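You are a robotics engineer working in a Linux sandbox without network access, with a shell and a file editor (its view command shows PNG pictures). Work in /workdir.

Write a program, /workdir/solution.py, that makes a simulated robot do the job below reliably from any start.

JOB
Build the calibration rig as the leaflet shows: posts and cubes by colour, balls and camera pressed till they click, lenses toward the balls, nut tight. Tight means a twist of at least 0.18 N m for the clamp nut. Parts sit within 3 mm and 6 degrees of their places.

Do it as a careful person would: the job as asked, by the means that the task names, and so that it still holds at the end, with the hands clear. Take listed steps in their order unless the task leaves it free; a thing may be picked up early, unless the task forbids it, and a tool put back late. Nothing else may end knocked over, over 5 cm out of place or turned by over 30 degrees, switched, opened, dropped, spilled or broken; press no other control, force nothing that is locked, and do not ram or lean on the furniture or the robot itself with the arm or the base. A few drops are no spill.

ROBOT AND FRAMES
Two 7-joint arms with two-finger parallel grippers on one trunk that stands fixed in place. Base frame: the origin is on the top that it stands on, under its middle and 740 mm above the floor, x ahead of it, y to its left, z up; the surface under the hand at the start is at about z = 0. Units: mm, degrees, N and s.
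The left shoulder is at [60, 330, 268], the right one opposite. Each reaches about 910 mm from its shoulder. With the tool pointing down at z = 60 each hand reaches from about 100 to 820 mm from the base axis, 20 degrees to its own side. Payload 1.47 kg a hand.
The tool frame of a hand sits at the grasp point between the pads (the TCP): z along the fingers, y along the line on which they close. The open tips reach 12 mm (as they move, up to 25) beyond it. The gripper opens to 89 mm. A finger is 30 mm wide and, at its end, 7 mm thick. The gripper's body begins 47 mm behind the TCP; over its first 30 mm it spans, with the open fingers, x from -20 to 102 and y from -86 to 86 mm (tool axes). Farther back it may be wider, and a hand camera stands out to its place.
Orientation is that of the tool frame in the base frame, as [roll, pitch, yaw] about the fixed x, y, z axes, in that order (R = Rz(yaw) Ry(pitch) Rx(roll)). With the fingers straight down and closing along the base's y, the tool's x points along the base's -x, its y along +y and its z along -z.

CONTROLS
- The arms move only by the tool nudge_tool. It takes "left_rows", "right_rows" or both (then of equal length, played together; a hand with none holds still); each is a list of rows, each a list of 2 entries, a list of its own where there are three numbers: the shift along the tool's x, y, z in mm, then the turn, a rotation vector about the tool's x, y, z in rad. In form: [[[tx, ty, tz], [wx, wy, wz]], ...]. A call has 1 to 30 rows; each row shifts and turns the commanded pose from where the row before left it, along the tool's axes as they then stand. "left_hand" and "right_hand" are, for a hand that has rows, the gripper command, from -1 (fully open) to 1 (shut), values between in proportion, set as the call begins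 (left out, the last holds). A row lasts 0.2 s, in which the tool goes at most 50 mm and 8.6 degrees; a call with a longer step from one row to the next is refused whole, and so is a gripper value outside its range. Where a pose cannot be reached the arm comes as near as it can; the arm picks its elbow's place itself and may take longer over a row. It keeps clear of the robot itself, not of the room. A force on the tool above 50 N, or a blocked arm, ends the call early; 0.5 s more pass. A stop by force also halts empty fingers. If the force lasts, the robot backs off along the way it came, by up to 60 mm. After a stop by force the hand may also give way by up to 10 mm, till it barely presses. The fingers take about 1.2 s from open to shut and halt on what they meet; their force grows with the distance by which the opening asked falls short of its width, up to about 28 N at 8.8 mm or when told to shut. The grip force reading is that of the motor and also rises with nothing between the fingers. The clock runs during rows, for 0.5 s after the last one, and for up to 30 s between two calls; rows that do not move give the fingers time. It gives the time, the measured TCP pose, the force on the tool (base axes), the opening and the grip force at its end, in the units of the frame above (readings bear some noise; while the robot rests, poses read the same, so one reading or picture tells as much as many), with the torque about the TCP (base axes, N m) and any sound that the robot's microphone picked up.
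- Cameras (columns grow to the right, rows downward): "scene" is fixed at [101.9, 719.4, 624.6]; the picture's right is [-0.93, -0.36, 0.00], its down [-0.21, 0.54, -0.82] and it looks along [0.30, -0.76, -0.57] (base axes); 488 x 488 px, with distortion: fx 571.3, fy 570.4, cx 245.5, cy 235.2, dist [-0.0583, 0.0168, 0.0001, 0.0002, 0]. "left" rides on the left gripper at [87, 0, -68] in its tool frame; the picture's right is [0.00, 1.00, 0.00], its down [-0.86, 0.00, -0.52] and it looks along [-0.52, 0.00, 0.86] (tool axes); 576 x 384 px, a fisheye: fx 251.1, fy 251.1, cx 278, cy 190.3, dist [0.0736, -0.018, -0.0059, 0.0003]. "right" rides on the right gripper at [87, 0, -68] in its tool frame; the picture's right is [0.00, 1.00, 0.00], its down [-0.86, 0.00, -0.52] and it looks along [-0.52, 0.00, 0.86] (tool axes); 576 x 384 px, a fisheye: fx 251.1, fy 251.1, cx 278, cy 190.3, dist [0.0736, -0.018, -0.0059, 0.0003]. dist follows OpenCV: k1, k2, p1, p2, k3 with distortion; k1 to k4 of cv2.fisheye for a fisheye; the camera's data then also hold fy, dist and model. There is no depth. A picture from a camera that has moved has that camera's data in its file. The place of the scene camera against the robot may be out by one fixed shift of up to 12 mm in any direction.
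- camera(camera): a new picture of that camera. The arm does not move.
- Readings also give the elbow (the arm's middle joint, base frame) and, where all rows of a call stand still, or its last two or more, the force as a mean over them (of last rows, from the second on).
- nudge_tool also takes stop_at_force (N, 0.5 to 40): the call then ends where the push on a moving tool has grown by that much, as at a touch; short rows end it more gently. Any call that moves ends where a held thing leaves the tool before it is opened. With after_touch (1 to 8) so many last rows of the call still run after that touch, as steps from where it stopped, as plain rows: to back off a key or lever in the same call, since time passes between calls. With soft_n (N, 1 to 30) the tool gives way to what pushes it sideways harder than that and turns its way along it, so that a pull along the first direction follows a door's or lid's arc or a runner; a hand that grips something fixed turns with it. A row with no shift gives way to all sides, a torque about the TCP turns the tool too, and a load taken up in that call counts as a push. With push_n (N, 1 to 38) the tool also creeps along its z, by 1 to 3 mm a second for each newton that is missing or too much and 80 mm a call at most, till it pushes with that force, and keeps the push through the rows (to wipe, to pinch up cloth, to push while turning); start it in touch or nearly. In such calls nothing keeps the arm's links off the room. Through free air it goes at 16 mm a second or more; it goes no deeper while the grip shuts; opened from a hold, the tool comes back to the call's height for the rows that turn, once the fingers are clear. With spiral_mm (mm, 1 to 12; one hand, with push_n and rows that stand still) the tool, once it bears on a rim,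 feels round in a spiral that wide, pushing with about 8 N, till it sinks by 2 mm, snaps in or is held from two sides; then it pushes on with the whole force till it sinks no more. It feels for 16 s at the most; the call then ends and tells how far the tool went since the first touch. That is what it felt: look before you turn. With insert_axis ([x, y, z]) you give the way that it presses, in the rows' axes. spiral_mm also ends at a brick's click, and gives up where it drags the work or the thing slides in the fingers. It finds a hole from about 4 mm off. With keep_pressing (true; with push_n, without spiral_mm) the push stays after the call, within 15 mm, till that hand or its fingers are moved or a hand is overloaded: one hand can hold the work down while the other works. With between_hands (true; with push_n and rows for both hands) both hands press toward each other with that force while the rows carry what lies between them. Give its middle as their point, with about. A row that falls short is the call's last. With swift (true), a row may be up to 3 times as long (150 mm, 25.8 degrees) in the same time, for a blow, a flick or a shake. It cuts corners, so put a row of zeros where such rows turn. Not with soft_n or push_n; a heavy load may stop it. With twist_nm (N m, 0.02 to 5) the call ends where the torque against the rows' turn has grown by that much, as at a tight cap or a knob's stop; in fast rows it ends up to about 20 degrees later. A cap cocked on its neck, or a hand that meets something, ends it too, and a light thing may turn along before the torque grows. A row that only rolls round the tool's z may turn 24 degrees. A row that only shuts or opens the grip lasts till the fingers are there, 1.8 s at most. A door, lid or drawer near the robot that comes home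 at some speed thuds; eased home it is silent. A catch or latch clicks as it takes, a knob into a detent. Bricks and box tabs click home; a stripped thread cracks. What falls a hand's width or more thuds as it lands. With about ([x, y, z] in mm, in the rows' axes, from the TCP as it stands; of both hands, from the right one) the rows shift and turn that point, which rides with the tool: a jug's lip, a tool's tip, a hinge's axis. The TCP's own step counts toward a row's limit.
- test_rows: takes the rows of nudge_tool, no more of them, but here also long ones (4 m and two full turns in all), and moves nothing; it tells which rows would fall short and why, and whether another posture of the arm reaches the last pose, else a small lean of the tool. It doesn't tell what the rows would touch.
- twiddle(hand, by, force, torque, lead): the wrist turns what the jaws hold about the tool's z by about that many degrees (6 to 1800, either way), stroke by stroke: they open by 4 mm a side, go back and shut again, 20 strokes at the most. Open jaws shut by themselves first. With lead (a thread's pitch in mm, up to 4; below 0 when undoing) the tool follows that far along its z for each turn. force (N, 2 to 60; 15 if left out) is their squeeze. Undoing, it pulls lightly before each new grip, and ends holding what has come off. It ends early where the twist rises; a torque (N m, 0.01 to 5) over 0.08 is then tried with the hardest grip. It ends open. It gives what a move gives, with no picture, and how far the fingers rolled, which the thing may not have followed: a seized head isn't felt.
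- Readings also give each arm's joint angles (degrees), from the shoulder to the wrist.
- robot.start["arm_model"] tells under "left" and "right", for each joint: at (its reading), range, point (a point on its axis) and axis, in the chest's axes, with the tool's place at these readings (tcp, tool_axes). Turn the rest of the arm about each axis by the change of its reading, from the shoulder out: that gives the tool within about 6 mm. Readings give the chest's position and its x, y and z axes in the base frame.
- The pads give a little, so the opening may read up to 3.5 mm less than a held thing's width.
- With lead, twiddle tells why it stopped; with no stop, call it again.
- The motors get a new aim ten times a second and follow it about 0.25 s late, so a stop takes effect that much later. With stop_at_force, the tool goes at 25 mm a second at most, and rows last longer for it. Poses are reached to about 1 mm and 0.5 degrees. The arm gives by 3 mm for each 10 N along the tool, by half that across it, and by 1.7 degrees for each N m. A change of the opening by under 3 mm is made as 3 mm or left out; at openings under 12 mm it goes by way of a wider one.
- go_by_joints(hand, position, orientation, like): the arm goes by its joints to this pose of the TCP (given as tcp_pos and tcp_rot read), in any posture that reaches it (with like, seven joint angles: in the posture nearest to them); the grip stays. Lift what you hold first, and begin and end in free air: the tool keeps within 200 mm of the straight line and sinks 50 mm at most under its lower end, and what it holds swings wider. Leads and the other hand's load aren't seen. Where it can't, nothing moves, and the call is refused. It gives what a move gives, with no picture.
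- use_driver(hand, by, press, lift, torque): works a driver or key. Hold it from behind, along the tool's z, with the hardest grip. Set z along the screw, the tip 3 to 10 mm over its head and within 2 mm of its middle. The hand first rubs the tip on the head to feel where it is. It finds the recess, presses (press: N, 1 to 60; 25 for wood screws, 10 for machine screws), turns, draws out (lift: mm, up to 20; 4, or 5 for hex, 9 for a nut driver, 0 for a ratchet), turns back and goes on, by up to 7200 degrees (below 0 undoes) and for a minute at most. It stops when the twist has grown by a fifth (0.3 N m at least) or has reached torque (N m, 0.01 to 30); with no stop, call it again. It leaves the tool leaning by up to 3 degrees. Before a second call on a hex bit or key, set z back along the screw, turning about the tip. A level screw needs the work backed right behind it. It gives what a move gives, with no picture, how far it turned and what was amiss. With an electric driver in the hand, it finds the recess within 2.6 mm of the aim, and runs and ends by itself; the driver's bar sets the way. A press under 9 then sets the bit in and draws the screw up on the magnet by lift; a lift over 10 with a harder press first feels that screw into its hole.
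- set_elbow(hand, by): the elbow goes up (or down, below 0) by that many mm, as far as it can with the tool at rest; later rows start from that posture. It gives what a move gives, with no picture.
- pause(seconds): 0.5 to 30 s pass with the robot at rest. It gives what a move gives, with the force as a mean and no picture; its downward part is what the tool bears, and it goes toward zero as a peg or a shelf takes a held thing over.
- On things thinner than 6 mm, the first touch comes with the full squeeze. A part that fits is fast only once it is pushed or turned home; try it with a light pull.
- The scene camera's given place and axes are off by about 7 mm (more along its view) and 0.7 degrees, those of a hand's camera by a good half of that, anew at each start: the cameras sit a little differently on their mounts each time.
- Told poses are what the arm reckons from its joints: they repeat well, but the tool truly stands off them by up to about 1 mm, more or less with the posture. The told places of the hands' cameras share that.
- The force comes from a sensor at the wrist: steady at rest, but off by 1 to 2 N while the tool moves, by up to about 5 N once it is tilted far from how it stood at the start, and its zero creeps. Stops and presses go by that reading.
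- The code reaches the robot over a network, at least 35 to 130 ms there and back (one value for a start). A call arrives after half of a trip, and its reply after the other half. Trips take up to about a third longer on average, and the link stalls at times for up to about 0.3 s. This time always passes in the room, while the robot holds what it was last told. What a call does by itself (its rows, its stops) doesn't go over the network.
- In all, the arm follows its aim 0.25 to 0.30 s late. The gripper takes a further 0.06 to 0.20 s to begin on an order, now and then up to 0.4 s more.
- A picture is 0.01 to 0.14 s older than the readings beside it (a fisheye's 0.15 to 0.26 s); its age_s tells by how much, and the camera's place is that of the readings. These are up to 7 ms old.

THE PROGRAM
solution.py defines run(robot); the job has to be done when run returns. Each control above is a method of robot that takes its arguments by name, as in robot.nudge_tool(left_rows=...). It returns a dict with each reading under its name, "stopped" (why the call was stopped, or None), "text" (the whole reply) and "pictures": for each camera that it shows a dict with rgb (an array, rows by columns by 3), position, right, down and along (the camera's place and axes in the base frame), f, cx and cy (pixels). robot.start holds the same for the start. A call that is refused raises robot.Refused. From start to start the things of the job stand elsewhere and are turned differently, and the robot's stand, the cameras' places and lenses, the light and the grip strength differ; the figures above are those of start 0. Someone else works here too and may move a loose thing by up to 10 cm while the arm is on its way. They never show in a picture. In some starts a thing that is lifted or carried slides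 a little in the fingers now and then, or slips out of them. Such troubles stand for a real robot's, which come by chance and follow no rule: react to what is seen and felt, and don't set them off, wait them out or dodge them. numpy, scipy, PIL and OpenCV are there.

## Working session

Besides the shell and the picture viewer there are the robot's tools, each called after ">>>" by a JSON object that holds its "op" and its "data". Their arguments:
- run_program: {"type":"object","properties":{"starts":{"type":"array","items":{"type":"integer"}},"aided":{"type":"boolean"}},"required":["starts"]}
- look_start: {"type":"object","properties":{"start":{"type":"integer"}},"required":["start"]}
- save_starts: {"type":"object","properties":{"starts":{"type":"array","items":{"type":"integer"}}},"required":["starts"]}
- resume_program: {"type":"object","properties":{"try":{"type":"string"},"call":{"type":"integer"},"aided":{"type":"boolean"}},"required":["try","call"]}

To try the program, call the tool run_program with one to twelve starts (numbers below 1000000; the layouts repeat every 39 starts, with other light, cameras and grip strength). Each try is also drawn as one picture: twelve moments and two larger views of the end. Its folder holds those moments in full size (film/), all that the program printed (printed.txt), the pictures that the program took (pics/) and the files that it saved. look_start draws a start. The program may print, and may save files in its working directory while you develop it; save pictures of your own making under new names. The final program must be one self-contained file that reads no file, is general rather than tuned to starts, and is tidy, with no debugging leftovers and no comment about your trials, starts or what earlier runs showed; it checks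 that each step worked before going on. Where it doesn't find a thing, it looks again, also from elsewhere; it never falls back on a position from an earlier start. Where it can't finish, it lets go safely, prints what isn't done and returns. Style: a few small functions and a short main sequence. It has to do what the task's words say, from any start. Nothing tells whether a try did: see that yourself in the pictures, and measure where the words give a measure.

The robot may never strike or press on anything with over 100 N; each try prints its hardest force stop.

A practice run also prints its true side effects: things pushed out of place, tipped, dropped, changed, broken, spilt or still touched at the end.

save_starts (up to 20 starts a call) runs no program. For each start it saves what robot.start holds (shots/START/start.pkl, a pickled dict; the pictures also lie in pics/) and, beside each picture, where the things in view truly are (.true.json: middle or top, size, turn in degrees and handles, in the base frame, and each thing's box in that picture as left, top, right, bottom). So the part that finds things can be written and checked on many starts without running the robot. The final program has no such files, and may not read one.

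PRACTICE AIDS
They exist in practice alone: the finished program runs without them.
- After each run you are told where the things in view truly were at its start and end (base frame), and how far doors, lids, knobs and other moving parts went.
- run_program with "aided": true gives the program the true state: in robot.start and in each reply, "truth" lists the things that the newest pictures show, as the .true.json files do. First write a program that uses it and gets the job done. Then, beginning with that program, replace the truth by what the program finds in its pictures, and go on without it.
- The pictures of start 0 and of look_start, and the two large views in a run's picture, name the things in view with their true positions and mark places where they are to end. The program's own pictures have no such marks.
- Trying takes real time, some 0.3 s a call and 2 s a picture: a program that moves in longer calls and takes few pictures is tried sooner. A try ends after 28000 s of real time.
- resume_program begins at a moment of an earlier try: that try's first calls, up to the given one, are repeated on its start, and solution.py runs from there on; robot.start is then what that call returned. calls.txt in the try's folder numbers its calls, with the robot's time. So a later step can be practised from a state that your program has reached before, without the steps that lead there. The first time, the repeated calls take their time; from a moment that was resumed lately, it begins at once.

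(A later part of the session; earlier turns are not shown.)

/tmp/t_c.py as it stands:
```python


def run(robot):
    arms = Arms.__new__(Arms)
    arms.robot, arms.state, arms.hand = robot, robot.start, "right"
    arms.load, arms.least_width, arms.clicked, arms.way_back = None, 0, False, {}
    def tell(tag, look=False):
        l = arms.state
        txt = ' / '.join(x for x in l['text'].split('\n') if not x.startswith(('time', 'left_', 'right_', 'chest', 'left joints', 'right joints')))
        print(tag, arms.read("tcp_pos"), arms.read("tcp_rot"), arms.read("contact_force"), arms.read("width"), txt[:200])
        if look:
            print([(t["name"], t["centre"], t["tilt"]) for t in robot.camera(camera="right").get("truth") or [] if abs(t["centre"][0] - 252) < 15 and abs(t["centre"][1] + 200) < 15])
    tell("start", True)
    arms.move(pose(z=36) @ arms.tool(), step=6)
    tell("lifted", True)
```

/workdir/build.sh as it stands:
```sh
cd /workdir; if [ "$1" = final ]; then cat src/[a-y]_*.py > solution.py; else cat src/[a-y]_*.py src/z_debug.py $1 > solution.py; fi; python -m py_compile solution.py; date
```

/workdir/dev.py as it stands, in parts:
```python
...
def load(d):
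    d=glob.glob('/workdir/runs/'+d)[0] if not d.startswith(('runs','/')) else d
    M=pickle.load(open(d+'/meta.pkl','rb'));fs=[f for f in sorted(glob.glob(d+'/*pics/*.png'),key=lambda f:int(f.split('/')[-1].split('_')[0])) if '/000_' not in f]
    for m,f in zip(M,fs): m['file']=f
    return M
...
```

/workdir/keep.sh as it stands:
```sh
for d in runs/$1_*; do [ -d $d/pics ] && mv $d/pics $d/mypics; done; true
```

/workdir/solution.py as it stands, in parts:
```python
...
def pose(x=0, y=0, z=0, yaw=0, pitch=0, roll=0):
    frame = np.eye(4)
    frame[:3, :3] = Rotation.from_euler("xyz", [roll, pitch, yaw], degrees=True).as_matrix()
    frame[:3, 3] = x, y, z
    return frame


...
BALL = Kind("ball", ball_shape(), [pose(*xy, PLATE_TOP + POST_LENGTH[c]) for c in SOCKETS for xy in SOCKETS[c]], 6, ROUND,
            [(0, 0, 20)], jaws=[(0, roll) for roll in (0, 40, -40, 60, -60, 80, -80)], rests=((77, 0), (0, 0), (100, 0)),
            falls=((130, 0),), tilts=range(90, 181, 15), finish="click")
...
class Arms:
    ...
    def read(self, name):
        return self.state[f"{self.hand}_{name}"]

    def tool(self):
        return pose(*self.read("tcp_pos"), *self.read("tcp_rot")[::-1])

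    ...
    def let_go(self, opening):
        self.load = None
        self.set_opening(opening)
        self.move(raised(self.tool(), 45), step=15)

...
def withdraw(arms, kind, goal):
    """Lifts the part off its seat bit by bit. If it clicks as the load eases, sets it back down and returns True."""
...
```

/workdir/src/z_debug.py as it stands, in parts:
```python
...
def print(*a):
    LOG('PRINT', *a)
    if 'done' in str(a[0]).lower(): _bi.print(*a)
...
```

>>> {"op": "run_program", "data": {"starts": [100,139,178,217], "aided": true}}

```text
start 100: the program ran to its end; ended at 2490 s after 1333 calls; force stops 0; side effects: none; picture: runs/043_start100/film.png
truly, at the start (base frame, mm): rig base middle [271.0, -123.0, 17.0], turned -4.0 degrees; red post middle [342.0, -392.0, 29.0], turned -90.0 degrees; yellow post middle [342.0, -288.0, 39.0], turned -90.0 degrees; blue post middle [398.0, -340.0, 49.0], turned -90.0 degrees; red post middle [342.0, -340.0, 29.0], turned -90.0 degrees; blue post middle [398.0, -392.0, 49.0], turned -90.0 degrees; yellow post middle [398.0, -288.0, 39.0], turned -90.0 degrees; green tag cube middle [330.0, 5.0, 17.0], turned -96.0 degrees; orange tag cube middle [129.0, 184.0, 17.0], turned -28.0 degrees; camera mast middle [410.0, 120.0, 66.0], turned -90.0 degrees; camera bracket middle [387.0, 200.0, 9.0], turned 133.0 degrees; marker ball middle [37.0, -198.0, 11.0], turned 92.0 degrees; marker ball middle [222.0, -340.0, 19.0], turned -90.0 degrees; marker ball middle [14.0, -254.0, 11.0], turned 77.0 degrees; marker ball middle [278.0, -288.0, 19.0], turned -90.0 degrees; marker ball middle [278.0, -340.0, 19.0], turned -90.0 degrees
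truly, at the end (base frame, mm): rig base middle [271.0, -123.0, 17.0], turned -4.0 degrees; red post middle [242.0, -178.0, 38.0], turned 13.0 degrees; blue post middle [381.0, -171.0, 58.0], turned -51.0 degrees; yellow post middle [251.0, -63.0, 48.0], turned 15.0 degrees; green tag cube middle [177.0, -172.0, 29.0], turned 176.0 degrees; orange tag cube middle [186.0, -60.0, 29.0], turned -4.0 degrees; camera mast middle [165.0, -115.0, 75.0], turned -4.0 degrees; camera bracket middle [187.0, -117.0, 123.0], turned -6.0 degrees; marker ball middle [251.0, -63.0, 93.0], turned -124.0 degrees; marker ball middle [381.0, -171.0, 113.0], turned -35.0 degrees; marker ball middle [387.0, -91.0, 73.0], turned -164.0 degrees; marker ball middle [242.0, -178.0, 73.0], turned 6.0 degrees; clamp nut middle [167.0, -115.0, 137.0], turned 159.0 degrees; stereo camera middle [209.0, -119.0, 142.0], turned -5.0 degrees; leaflet middle [604.0, -98.0, 133.0], turned -100.0 degrees
Done: the rig is built.

start 139: the program ran to its end; ended at 2880 s after 1441 calls; force stops 0; side effects: none; picture: runs/043_start139/film.png
truly, at the start (base frame, mm): rig base middle [271.0, -122.0, 17.0], turned -4.0 degrees; red post middle [342.0, -392.0, 29.0], turned -90.0 degrees; yellow post middle [342.0, -288.0, 39.0], turned -90.0 degrees; blue post middle [398.0, -340.0, 49.0], turned -90.0 degrees; red post middle [342.0, -340.0, 29.0], turned -90.0 degrees; blue post middle [398.0, -392.0, 49.0], turned -90.0 degrees; yellow post middle [398.0, -288.0, 39.0], turned -90.0 degrees; green tag cube middle [330.0, 5.0, 17.0], turned -96.0 degrees; orange tag cube middle [129.0, 184.0, 17.0], turned -28.0 degrees; camera mast middle [410.0, 120.0, 66.0], turned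 -90.0 degrees; camera bracket middle [387.0, 200.0, 9.0], turned 133.0 degrees; marker ball middle [37.0, -198.0, 11.0], turned 92.0 degrees; marker ball middle [222.0, -340.0, 19.0], turned -90.0 degrees; marker ball middle [14.0, -254.0, 11.0], turned 77.0 degrees; marker ball middle [278.0, -288.0, 19.0], turned -90.0 degrees; marker ball middle [278.0, -340.0, 19.0], turned -90.0 degrees
truly, at the end (base frame, mm): rig base middle [268.0, -126.0, 17.0], turned -2.0 degrees; red post middle [382.0, -90.0, 38.0], turned -23.0 degrees; yellow post middle [245.0, -67.0, 48.0], turned -97.0 degrees; blue post middle [379.0, -171.0, 58.0], turned -174.0 degrees; red post middle [240.0, -183.0, 38.0], turned -3.0 degrees; blue post middle [315.0, -69.0, 58.0], turned -31.0 degrees; yellow post middle [310.0, -186.0, 48.0], turned -162.0 degrees; green tag cube middle [175.0, -178.0, 29.0], turned 178.0 degrees; orange tag cube middle [180.0, -66.0, 29.0], turned -2.0 degrees; camera mast middle [161.0, -122.0, 75.0], turned -2.0 degrees; camera bracket middle [184.0, -122.0, 123.0], turned -2.0 degrees; marker ball middle [315.0, -69.0, 113.0], turned 100.0 degrees; marker ball middle [310.0, -186.0, 93.0], turned -134.0 degrees; marker ball middle [379.0, -171.0, 113.0], turned 134.0 degrees; marker ball middle [240.0, -183.0, 73.0], turned -87.0 degrees; marker ball middle [245.0, -67.0, 93.0], turned -112.0 degrees
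Done: the rig is built.

start 178: the program ran to its end; ended at 1882 s after 1047 calls; force stops 0; side effects: none; picture: runs/043_start178/film.png
truly, at the start (base frame, mm): rig base middle [271.0, -123.0, 17.0], turned -4.0 degrees; red post middle [342.0, -392.0, 29.0], turned -90.0 degrees; yellow post middle [342.0, -288.0, 39.0], turned -90.0 degrees; blue post middle [398.0, -340.0, 49.0], turned -90.0 degrees; red post middle [342.0, -340.0, 29.0], turned -90.0 degrees; blue post middle [398.0, -392.0, 49.0], turned -90.0 degrees; yellow post middle [398.0, -288.0, 39.0], turned -90.0 degrees; green tag cube middle [330.0, 5.0, 17.0], turned -96.0 degrees; orange tag cube middle [129.0, 184.0, 17.0], turned -28.0 degrees; camera mast middle [410.0, 120.0, 66.0], turned -90.0 degrees; camera bracket middle [387.0, 200.0, 9.0], turned 133.0 degrees; marker ball middle [37.0, -198.0, 11.0], turned 92.0 degrees; marker ball middle [222.0, -340.0, 19.0], turned -90.0 degrees; marker ball middle [14.0, -254.0, 11.0], turned 77.0 degrees; marker ball middle [278.0, -288.0, 19.0], turned -90.0 degrees; marker ball middle [278.0, -340.0, 19.0], turned -90.0 degrees
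truly, at the end (base frame, mm): rig base middle [271.0, -123.0, 17.0], turned -4.0 degrees; red post middle [242.0, -179.0, 38.0], turned 12.0 degrees; yellow post middle [312.0, -184.0, 48.0], turned -131.0 degrees; blue post middle [320.0, -68.0, 58.0], turned -5.0 degrees; red post middle [387.0, -91.0, 38.0], turned -35.0 degrees; blue post middle [381.0, -171.0, 58.0], turned -1.0 degrees; yellow post middle [250.0, -63.0, 48.0], turned -16.0 degrees; green tag cube middle [178.0, -172.0, 29.0], turned -94.0 degrees; orange tag cube middle [186.0, -60.0, 29.0], turned -94.0 degrees; camera mast middle [165.0, -115.0, 75.0], turned -4.0 degrees; camera bracket middle [188.0, -116.0, 123.0], turned -5.0 degrees; marker ball middle [320.0, -68.0, 113.0], turned 86.0 degrees; marker ball middle [312.0, -184.0, 93.0], turned -53.0 degrees; marker ball middle [381.0, -171.0, 113.0], turned 72.0 degrees; marker ball middle [387.0, -91.0, 73.0], turned -105.0 degrees; marker ball middle [250.0, -63.0, 93.0], turned -56.0 degrees
Done: the rig is built.

start 217: the program ran to its end; ended at 1649 s after 942 calls; force stops 0; side effects: none; picture: runs/043_start217/film.png
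truly, at the start (base frame, mm): rig base middle [271.0, -123.0, 17.0], turned -4.0 degrees; red post middle [342.0, -392.0, 29.0], turned -90.0 degrees; yellow post middle [342.0, -288.0, 39.0], turned -90.0 degrees; blue post middle [398.0, -340.0, 49.0], turned -90.0 degrees; red post middle [342.0, -340.0, 29.0], turned -90.0 degrees; blue post middle [398.0, -392.0, 49.0], turned -90.0 degrees; yellow post middle [398.0, -288.0, 39.0], turned -90.0 degrees; green tag cube middle [330.0, 5.0, 17.0], turned -96.0 degrees; orange tag cube middle [129.0, 184.0, 17.0], turned -28.0 degrees; camera mast middle [410.0, 120.0, 66.0], turned -90.0 degrees; camera bracket middle [387.0, 200.0, 9.0], turned 133.0 degrees; marker ball middle [37.0, -198.0, 11.0], turned 92.0 degrees; marker ball middle [222.0, -340.0, 19.0], turned -90.0 degrees; marker ball middle [14.0, -254.0, 11.0], turned 77.0 degrees; marker ball middle [278.0, -288.0, 19.0], turned -90.0 degrees; marker ball middle [278.0, -340.0, 19.0], turned -90.0 degrees
truly, at the end (base frame, mm): rig base middle [271.0, -123.0, 17.0], turned -4.0 degrees; red post middle [387.0, -91.0, 38.0], turned -1.0 degrees; yellow post middle [312.0, -184.0, 48.0], turned -65.0 degrees; red post middle [243.0, -179.0, 38.0], turned -124.0 degrees; blue post middle [320.0, -68.0, 58.0], turned -38.0 degrees; yellow post middle [250.0, -63.0, 48.0], turned -42.0 degrees; green tag cube middle [177.0, -172.0, 29.0], turned 176.0 degrees; orange tag cube middle [186.0, -60.0, 29.0], turned -4.0 degrees; camera mast middle [165.0, -115.0, 75.0], turned -4.0 degrees; camera bracket middle [187.0, -117.0, 123.0], turned -5.0 degrees; marker ball middle [320.0, -68.0, 113.0], turned 86.0 degrees; marker ball middle [312.0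, -184.0, 93.0], turned -88.0 degrees; marker ball middle [381.0, -171.0, 113.0], turned -34.0 degrees; marker ball middle [243.0, -179.0, 73.0], turned 5.0 degrees; marker ball middle [250.0, -63.0, 93.0], turned -83.0 degrees; clamp nut middle [167.0, -115.0, 137.0], turned 69.0 degrees
Done: the rig is built.
```

```bash
cd /workdir && sh keep.sh 043; for s in 100 139 178 217; do echo "== $s: $(grep PRINT runs/043_start$s/log.txt | sed -E 's/^ *[0-9]+ PRINT //' | uniq -c | sed -E 's/ +/ /g' | tr '\n' ';' | cut -c1-700)"; grep -E "PLAN ball.*VIA" runs/043_start$s/log.txt | sed -E 's/ +/ /g' | cut -c1-130 | tail -3; grep -c withdraw runs/043_start$s/log.txt; done; python - <<'EOF'
import pickle
M=pickle.load(open('runs/043_start139/meta.pkl','rb'));p=None;pc=0
for m in M:
    for t in m['truth'] or []:
        if t['name']=='rig base':
            if p!=(t['centre'],t['yaw']): print(pc,m['call'],m['who'],t['centre'],t['yaw'])
            p=(t['centre'],t['yaw']);pc=m['call']
EOF
```

```text
== 100:  1 green cube: the arm has no free way; 1 red post: it slipped out of the fingers; 1 ball: it slipped out of the fingers; 1 bracket: it slipped out of the fingers; 1 Done: the rig is built.;
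1125 PLAN ball right VIA [146.2 61.2 7.5] [ -5. 70.2 -48.3] cost 10.3 w 32.8 tilts 23 10 hold [ 8. 4.4 17.5]
1371 PLAN ball right VIA [146.2 61.2 7.5] [ -5. 70.2 -48.3] cost 69.5 w 32.8 tilts 32 20 hold [ 0. 4.4 20.5]
6
== 139:  3 ball: it was pushed out of a tight spot; 1 camera: it isn't where it was seen; 1 Done: the rig is built.;
1020 PLAN ball right VIA [146.2 46.2 7.5] [ -5. 70.2 -48.3] cost 11.3 w 32.8 tilts 22 10 hold [ 8. 4.4 17.5]
1694 PLAN ball right VIA [314.5 75. 7.5] [130. 70.2 -48.3] cost 14.6 w 30.2 tilts 30 30 hold [ 3. 3. 20.2]
14
== 178:  1 orange cube: it isn't where it was seen; 1 Done: the rig is built.;
1104 PLAN ball right VIA [146.2 61.2 7.5] [ -5. 70.2 -48.3] cost 10.3 w 32.8 tilts 23 10 hold [ 8. 4.4 17.5]
1255 PLAN ball right VIA [176.2 46.2 7.5] [ -5. 70.2 -48.3] cost 69.1 w 32.8 tilts 32 20 hold [ 0. 4.4 20.5]
8
== 217:  1 Done: the rig is built.;
 930 PLAN ball right VIA [146.2 61.2 7.5] [ -5. 70.2 -48.3] cost 11.0 w 32.8 tilts 23 10 hold [ 8. 4.4 17.5]
1068 PLAN ball right VIA [146.2 61.2 7.5] [ -5. 70.2 -48.3] cost 69.4 w 32.8 tilts 32 20 hold [ 3. 4.4 20. ]
0
0 13 look_at<first_survey [271.0, -122.0, 17.0] -4.0
135 142 confirm<put_in<move_part<install [271.0, -123.0, 17.0] -4.0
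319 342 look_at<inspect<move_part [268.0, -126.0, 17.0] -2.0
```

```bash
cd /workdir && sed -n '/#319 /,/#342 /p' runs/043_start139/log.txt | sed -E 's/ +/ /g; s/J \[[^]]*\]//; s/<move_part<install//; s/stopped in row/row/' | cut -c1-200 | head -34; echo; grep -B3 -E "withdraw" runs/043_start178/log.txt | sed -E 's/ +/ /g; s/J \[[^]]*\]//; s/<deliver.* r / /' | cut -c1-130
```

```text
 516 #319 PIC 44 deliver<put_in
 517 GRIP yellow post foot [ 0.4 -0.1 -0.4] rot [-0.2 0.8 0. ] 0.46->0.51 truth-est [-0.2 -0.3 0.7] yaw -50.0 tilt 1
 517 BASE moved [0.8 0.3] [ 271.2 -122.6 -0.1] [-4. -0. -0.] 0.53
 517 AIM [ 0. -0. 0.] [-0. 0. -0.]
 518 #320 move<settle<insert r t542 [250.7, -63.6, 90.3] [-179.8, 0.8, -3.8] F [0.7, 0.9, -0.2] w 11.5  
 520 #321 move<settle<insert r t542 [250.3, -62.7, 90.3] [-179.8, 0.8, -3.8] F [0.4, 0.4, -0.2] w 11.5  
 521 #322 move<settle<insert r t543 [251.5, -62.8, 90.1] [-179.9, 1.3, -4.3] F [0.0, 0.7, -0.2] w 11.5  
 523 #323 move<sink_in<insert r t544 [251.2, -62.6, 90.1] [-179.9, 0.8, -4.3] F [0.4, 0.9, 0.1] w 11.5  STOP row 2 (right hand): the force on the tool changed by as much as was asked; the 
 548 #324 sink_in<insert r t562 [248.4, -65.1, 87.9] [-178.8, 0.0, -5.4] F [10.4, 4.7, 6.1] w 12.0  the right tool went since the first touch: [-3.2, -2.6, -2.2]
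 548 FELT spirals 1 h 17.6
 548 INSERT yellow post False off(tool axes) [ -2.4 2. -17.5] dz 17.6 F [10.4, 4.7, 6.1] 
 550 #325 move<withdraw<deliver<put_in r t563 [246.5, -66.7, 88.0] [-178.9, 0.3, -5.0] F [9.7, 7.8, -6.2] w 12.0  
 552 #326 move<withdraw<deliver<put_in r t564 [242.9, -68.9, 94.7] [-179.6, 1.0, -4.9] F [0.4, 2.8, -0.6] w 12.0  
 553 #327 move<withdraw<deliver<put_in r t565 [243.0, -69.3, 100.5] [-179.7, 1.0, -4.9] F [0.3, 1.9, -0.3] w 12.0  
 554 #328 move<withdraw<deliver<put_in r t566 [243.0, -69.5, 106.2] [-179.8, 1.0, -4.9] F [0.2, 1.1, -0.4] w 12.0  
 556 #329 move<withdraw<deliver<put_in r t567 [242.9, -69.6, 112.3] [-179.8, 1.0, -4.9] F [0.1, 0.7, -0.6] w 12.0  
 557 #330 move<withdraw<deliver<put_in r t568 [243.2, -69.5, 118.2] [-179.8, 1.0, -4.9] F [0.2, 0.8, -0.4] w 12.0  
 558 #331 move<withdraw<deliver<put_in r t569 [243.0, -69.3, 124.5] [-179.8, 1.0, -4.9] F [0.2, 0.8, -0.4] w 12.0  
 559 #332 move<withdraw<deliver<put_in r t570 [242.5, -69.7, 130.6] [-179.8, 1.0, -4.9] F [-0.2, 1.0, -0.2] w 12.0  
 560 #333 move<travel<reach_one<lay_down r t571 [242.6, -69.7, 130.8] [-179.8, 1.0, -4.9] F [0.0, 1.2, -0.4] w 12.0  
 561 #334 raise_elbow<travel<reach_one<lay_down<put_in r t573 [242.7, -69.6, 131.1] [-179.8, 1.0, -4.9] F [0.2, 1.0, -0.5] w 12.0  
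 565 #335 move<travel<reach_one<lay_down r t576 [234.6, 105.5, 88.7] [-179.7, 0.9, 60.0] F [0.0, 0.8, -0.3] w 12.0  
 567 #336 move<lay_down<put_in<move_part r t578 [235.0, 104.9, 76.0] [-179.7, 0.9, 59.9] F [0.2, 0.9, 0.3] w 12.0  STOP row 7 (right hand): the force on the tool changed by as much as was asked; the 
 568 #337 set_opening<let_go<lay_down<put_in r t579 [235.0, 104.9, 76.0] [-179.7, 0.9, 59.9] F [0.2, 1.1, -0.1] w 27.6  
 569 #338 move<let_go<lay_down<put_in r t581 [234.6, 105.3, 121.4] [-179.7, 0.9, 59.9] F [0.2, 1.3, -0.6] w 27.6  
 573 #339 move<travel<reach_one<look_at r t584 [235.0, 105.0, 144.0] [-179.7, 0.9, 59.9] F [0.1, 1.1, -0.4] w 27.6  
 575 #340 move<travel<reach_one<look_at r t587 [263.2, 104.8, 163.7] [-179.7, 16.0, 0.3] F [0.4, 1.4, -0.4] w 27.6  
 576 #342 PIC 45 look_at<inspect<move_part

 456 #251 sink_in<insert l t447 [200.2, -56.3, 57.3] [-179.8, -48.8, 175.1] F [-2.3, 2.3, 12.0] w 33.9  the left tool went since t
 456 FELT spirals 1 h 13.8
 456 INSERT orange cube False off(tool axes) [ 9.1 4.8 -10.6] dz 13.8 F [-2.3, 2.3, 12.0] 
 457 #252 move<withdraw<deliver<put_in l t448 [203.0, -55.8, 60.1] [180.0, -48.2, 175.7] F [0.9, 1.2, 3.1] w 33.9  
 459 #253 move<withdraw<deliver<put_in l t449 [202.9, -55.8, 65.8] [179.9, -48.2, 175.7] F [1.1, 1.0, 2.9] w 33.9  
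 459 #254 move<withdraw<deliver<put_in l t450 [203.0, -56.1, 72.2] [180.0, -48.2, 175.7] F [1.3, 1.2, 3.0] w 33.9  
 460 #255 move<withdraw<deliver<put_in l t451 [203.1, -56.0, 77.6] [179.9, -48.2, 175.7] F [1.2, 1.0, 2.7] w 33.9  
 462 #256 move<withdraw<deliver<put_in l t452 [203.3, -56.1, 84.2] [180.0, -48.2, 175.7] F [0.9, 1.1, 2.7] w 33.9  
 463 #257 move<withdraw<deliver<put_in l t453 [202.9, -55.8, 89.8] [179.9, -48.2, 175.7] F [0.9, 0.8, 2.8] w 33.9  
 464 #258 move<withdraw<deliver<put_in l t454 [203.0, -55.7, 95.7] [180.0, -48.2, 175.7] F [1.1, 1.1, 2.7] w 33.9  
 465 #259 move<withdraw<deliver<put_in l t455 [202.9, -55.7, 101.3] [-180.0, -48.2, 175.6] F [1.3, 1.0, 2.7] w 33.9  
```

```bash
cd /workdir && python - <<'EOF'
s=open('/tmp/t_c.py').read()
s=s[:s.index('    tell("start"')]+'''    arms.clicks = 0
    move = arms.move
    def told(*a, **k):
        r = move(*a, **k); tell("move"); return r
    arms.move = told
    print("withdraw ->", withdraw(arms, BALL, pose(z=0.5) @ arms.tool()))
    tell("set down", True)
    arms.let_go(40)
    tell("clear", True)
'''
open('/tmp/t_c2.py','w').write(s)
EOF
cat src/[a-y]_*.py /tmp/t_c2.py > solution.py
```

```text
(no output)
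```

>>> {"op": "resume_program", "data": {"try": "040_start102", "call": 549, "aided": true}}

```text
start 102: the program ran to its end; ended at 919 s after 6 calls; force stops 0; side effects: none; picture: runs/044_start102/film.png
truly, at the start (base frame, mm): rig base middle [277.0, -141.0, 17.0], turned 0.0 degrees; red post middle [392.0, -442.0, 29.0], turned -90.0 degrees; yellow post middle [392.0, -338.0, 39.0], turned -90.0 degrees; blue post middle [448.0, -390.0, 49.0], turned -90.0 degrees; red post middle [392.0, -390.0, 29.0], turned -90.0 degrees; blue post middle [448.0, -442.0, 49.0], turned -90.0 degrees; yellow post middle [448.0, -338.0, 39.0], turned -90.0 degrees; green tag cube middle [160.0, 25.0, 17.0], turned -53.0 degrees; orange tag cube middle [236.0, 130.0, 17.0], turned -66.0 degrees; camera mast middle [460.0, 70.0, 66.0], turned -90.0 degrees; camera bracket middle [445.0, 223.0, 9.0], turned 71.0 degrees; marker ball middle [334.0, -267.0, 11.0], turned -23.0 degrees; marker ball middle [152.0, -274.0, 11.0], turned 84.0 degrees; marker ball middle [116.0, -466.0, 11.0], turned -63.0 degrees; marker ball middle [328.0, -338.0, 19.0], turned -90.0 degrees; marker ball middle [328.0, -390.0, 19.0], turned -90.0 degrees
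truly, at the end (base frame, mm): rig base middle [277.0, -142.0, 17.0], turned 1.0 degrees; red post middle [389.0, -100.0, 38.0], turned 5.0 degrees; yellow post middle [251.0, -84.0, 48.0], turned -31.0 degrees; blue post middle [321.0, -83.0, 58.0], turned -139.0 degrees; red post middle [253.0, -200.0, 38.0], turned 22.0 degrees; blue post middle [390.0, -180.0, 58.0], turned -17.0 degrees; yellow post middle [322.0, -199.0, 48.0], turned -29.0 degrees; green tag cube middle [188.0, -199.0, 29.0], turned -89.0 degrees; orange tag cube middle [185.0, -87.0, 29.0], turned 1.0 degrees; camera mast middle [168.0, -143.0, 75.0], turned 1.0 degrees; camera bracket middle [445.0, 223.0, 9.0], turned 71.0 degrees; marker ball middle [334.0, -267.0, 11.0], turned -23.0 degrees; marker ball middle [389.0, -100.0, 73.0], turned 2.0 degrees; marker ball middle [253.0, -200.0, 73.0], turned -151.0 degrees; marker ball middle [328.0, -338.0, 19.0], turned -90.0 degrees; marker ball middle [328.0, -390.0, 19.0], turned -90.0 degrees
move [259.7, -216.4, 81.8] [179.6, -39.3, 120.8] [3.0, 1.1, 6.7] 24.8 heard: snap
move [259.3, -216.6, 81.9] [179.5, -39.2, 120.8] [4.3, 1.5, 3.9] 24.8 
withdraw -> True
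set down [259.3, -216.6, 81.9] [179.5, -39.2, 120.8] [4.3, 1.5, 3.9] 24.8 
[('red post', [252.0, -200.0, 38.0], 2), ('marker ball', [250.0, -201.0, 73.0], 2)]
move [256.7, -215.6, 124.7] [179.9, -38.9, 120.9] [2.0, 1.0, -0.8] 40.0 
clear [256.7, -215.6, 124.7] [179.9, -38.9, 120.9] [2.0, 1.0, -0.8] 40.0 
[('red post', [253.0, -200.0, 38.0], 0), ('marker ball', [253.0, -200.0, 73.0], 0)]
```

```bash
cd /workdir && cp -r src src_bak044 && sh build.sh final && wc -l solution.py && awk 'length>130' solution.py | wc -l && grep -cE "open\(|truth|debug|imwrite|pickle" solution.py; python -c "print([s%39 for s in (179,180,175,168,173,166,172,191,157,160,185,188)])"
```

```text
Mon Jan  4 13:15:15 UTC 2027
1652 solution.py
0
0
[23, 24, 19, 12, 17, 10, 16, 35, 1, 4, 29, 32]
```

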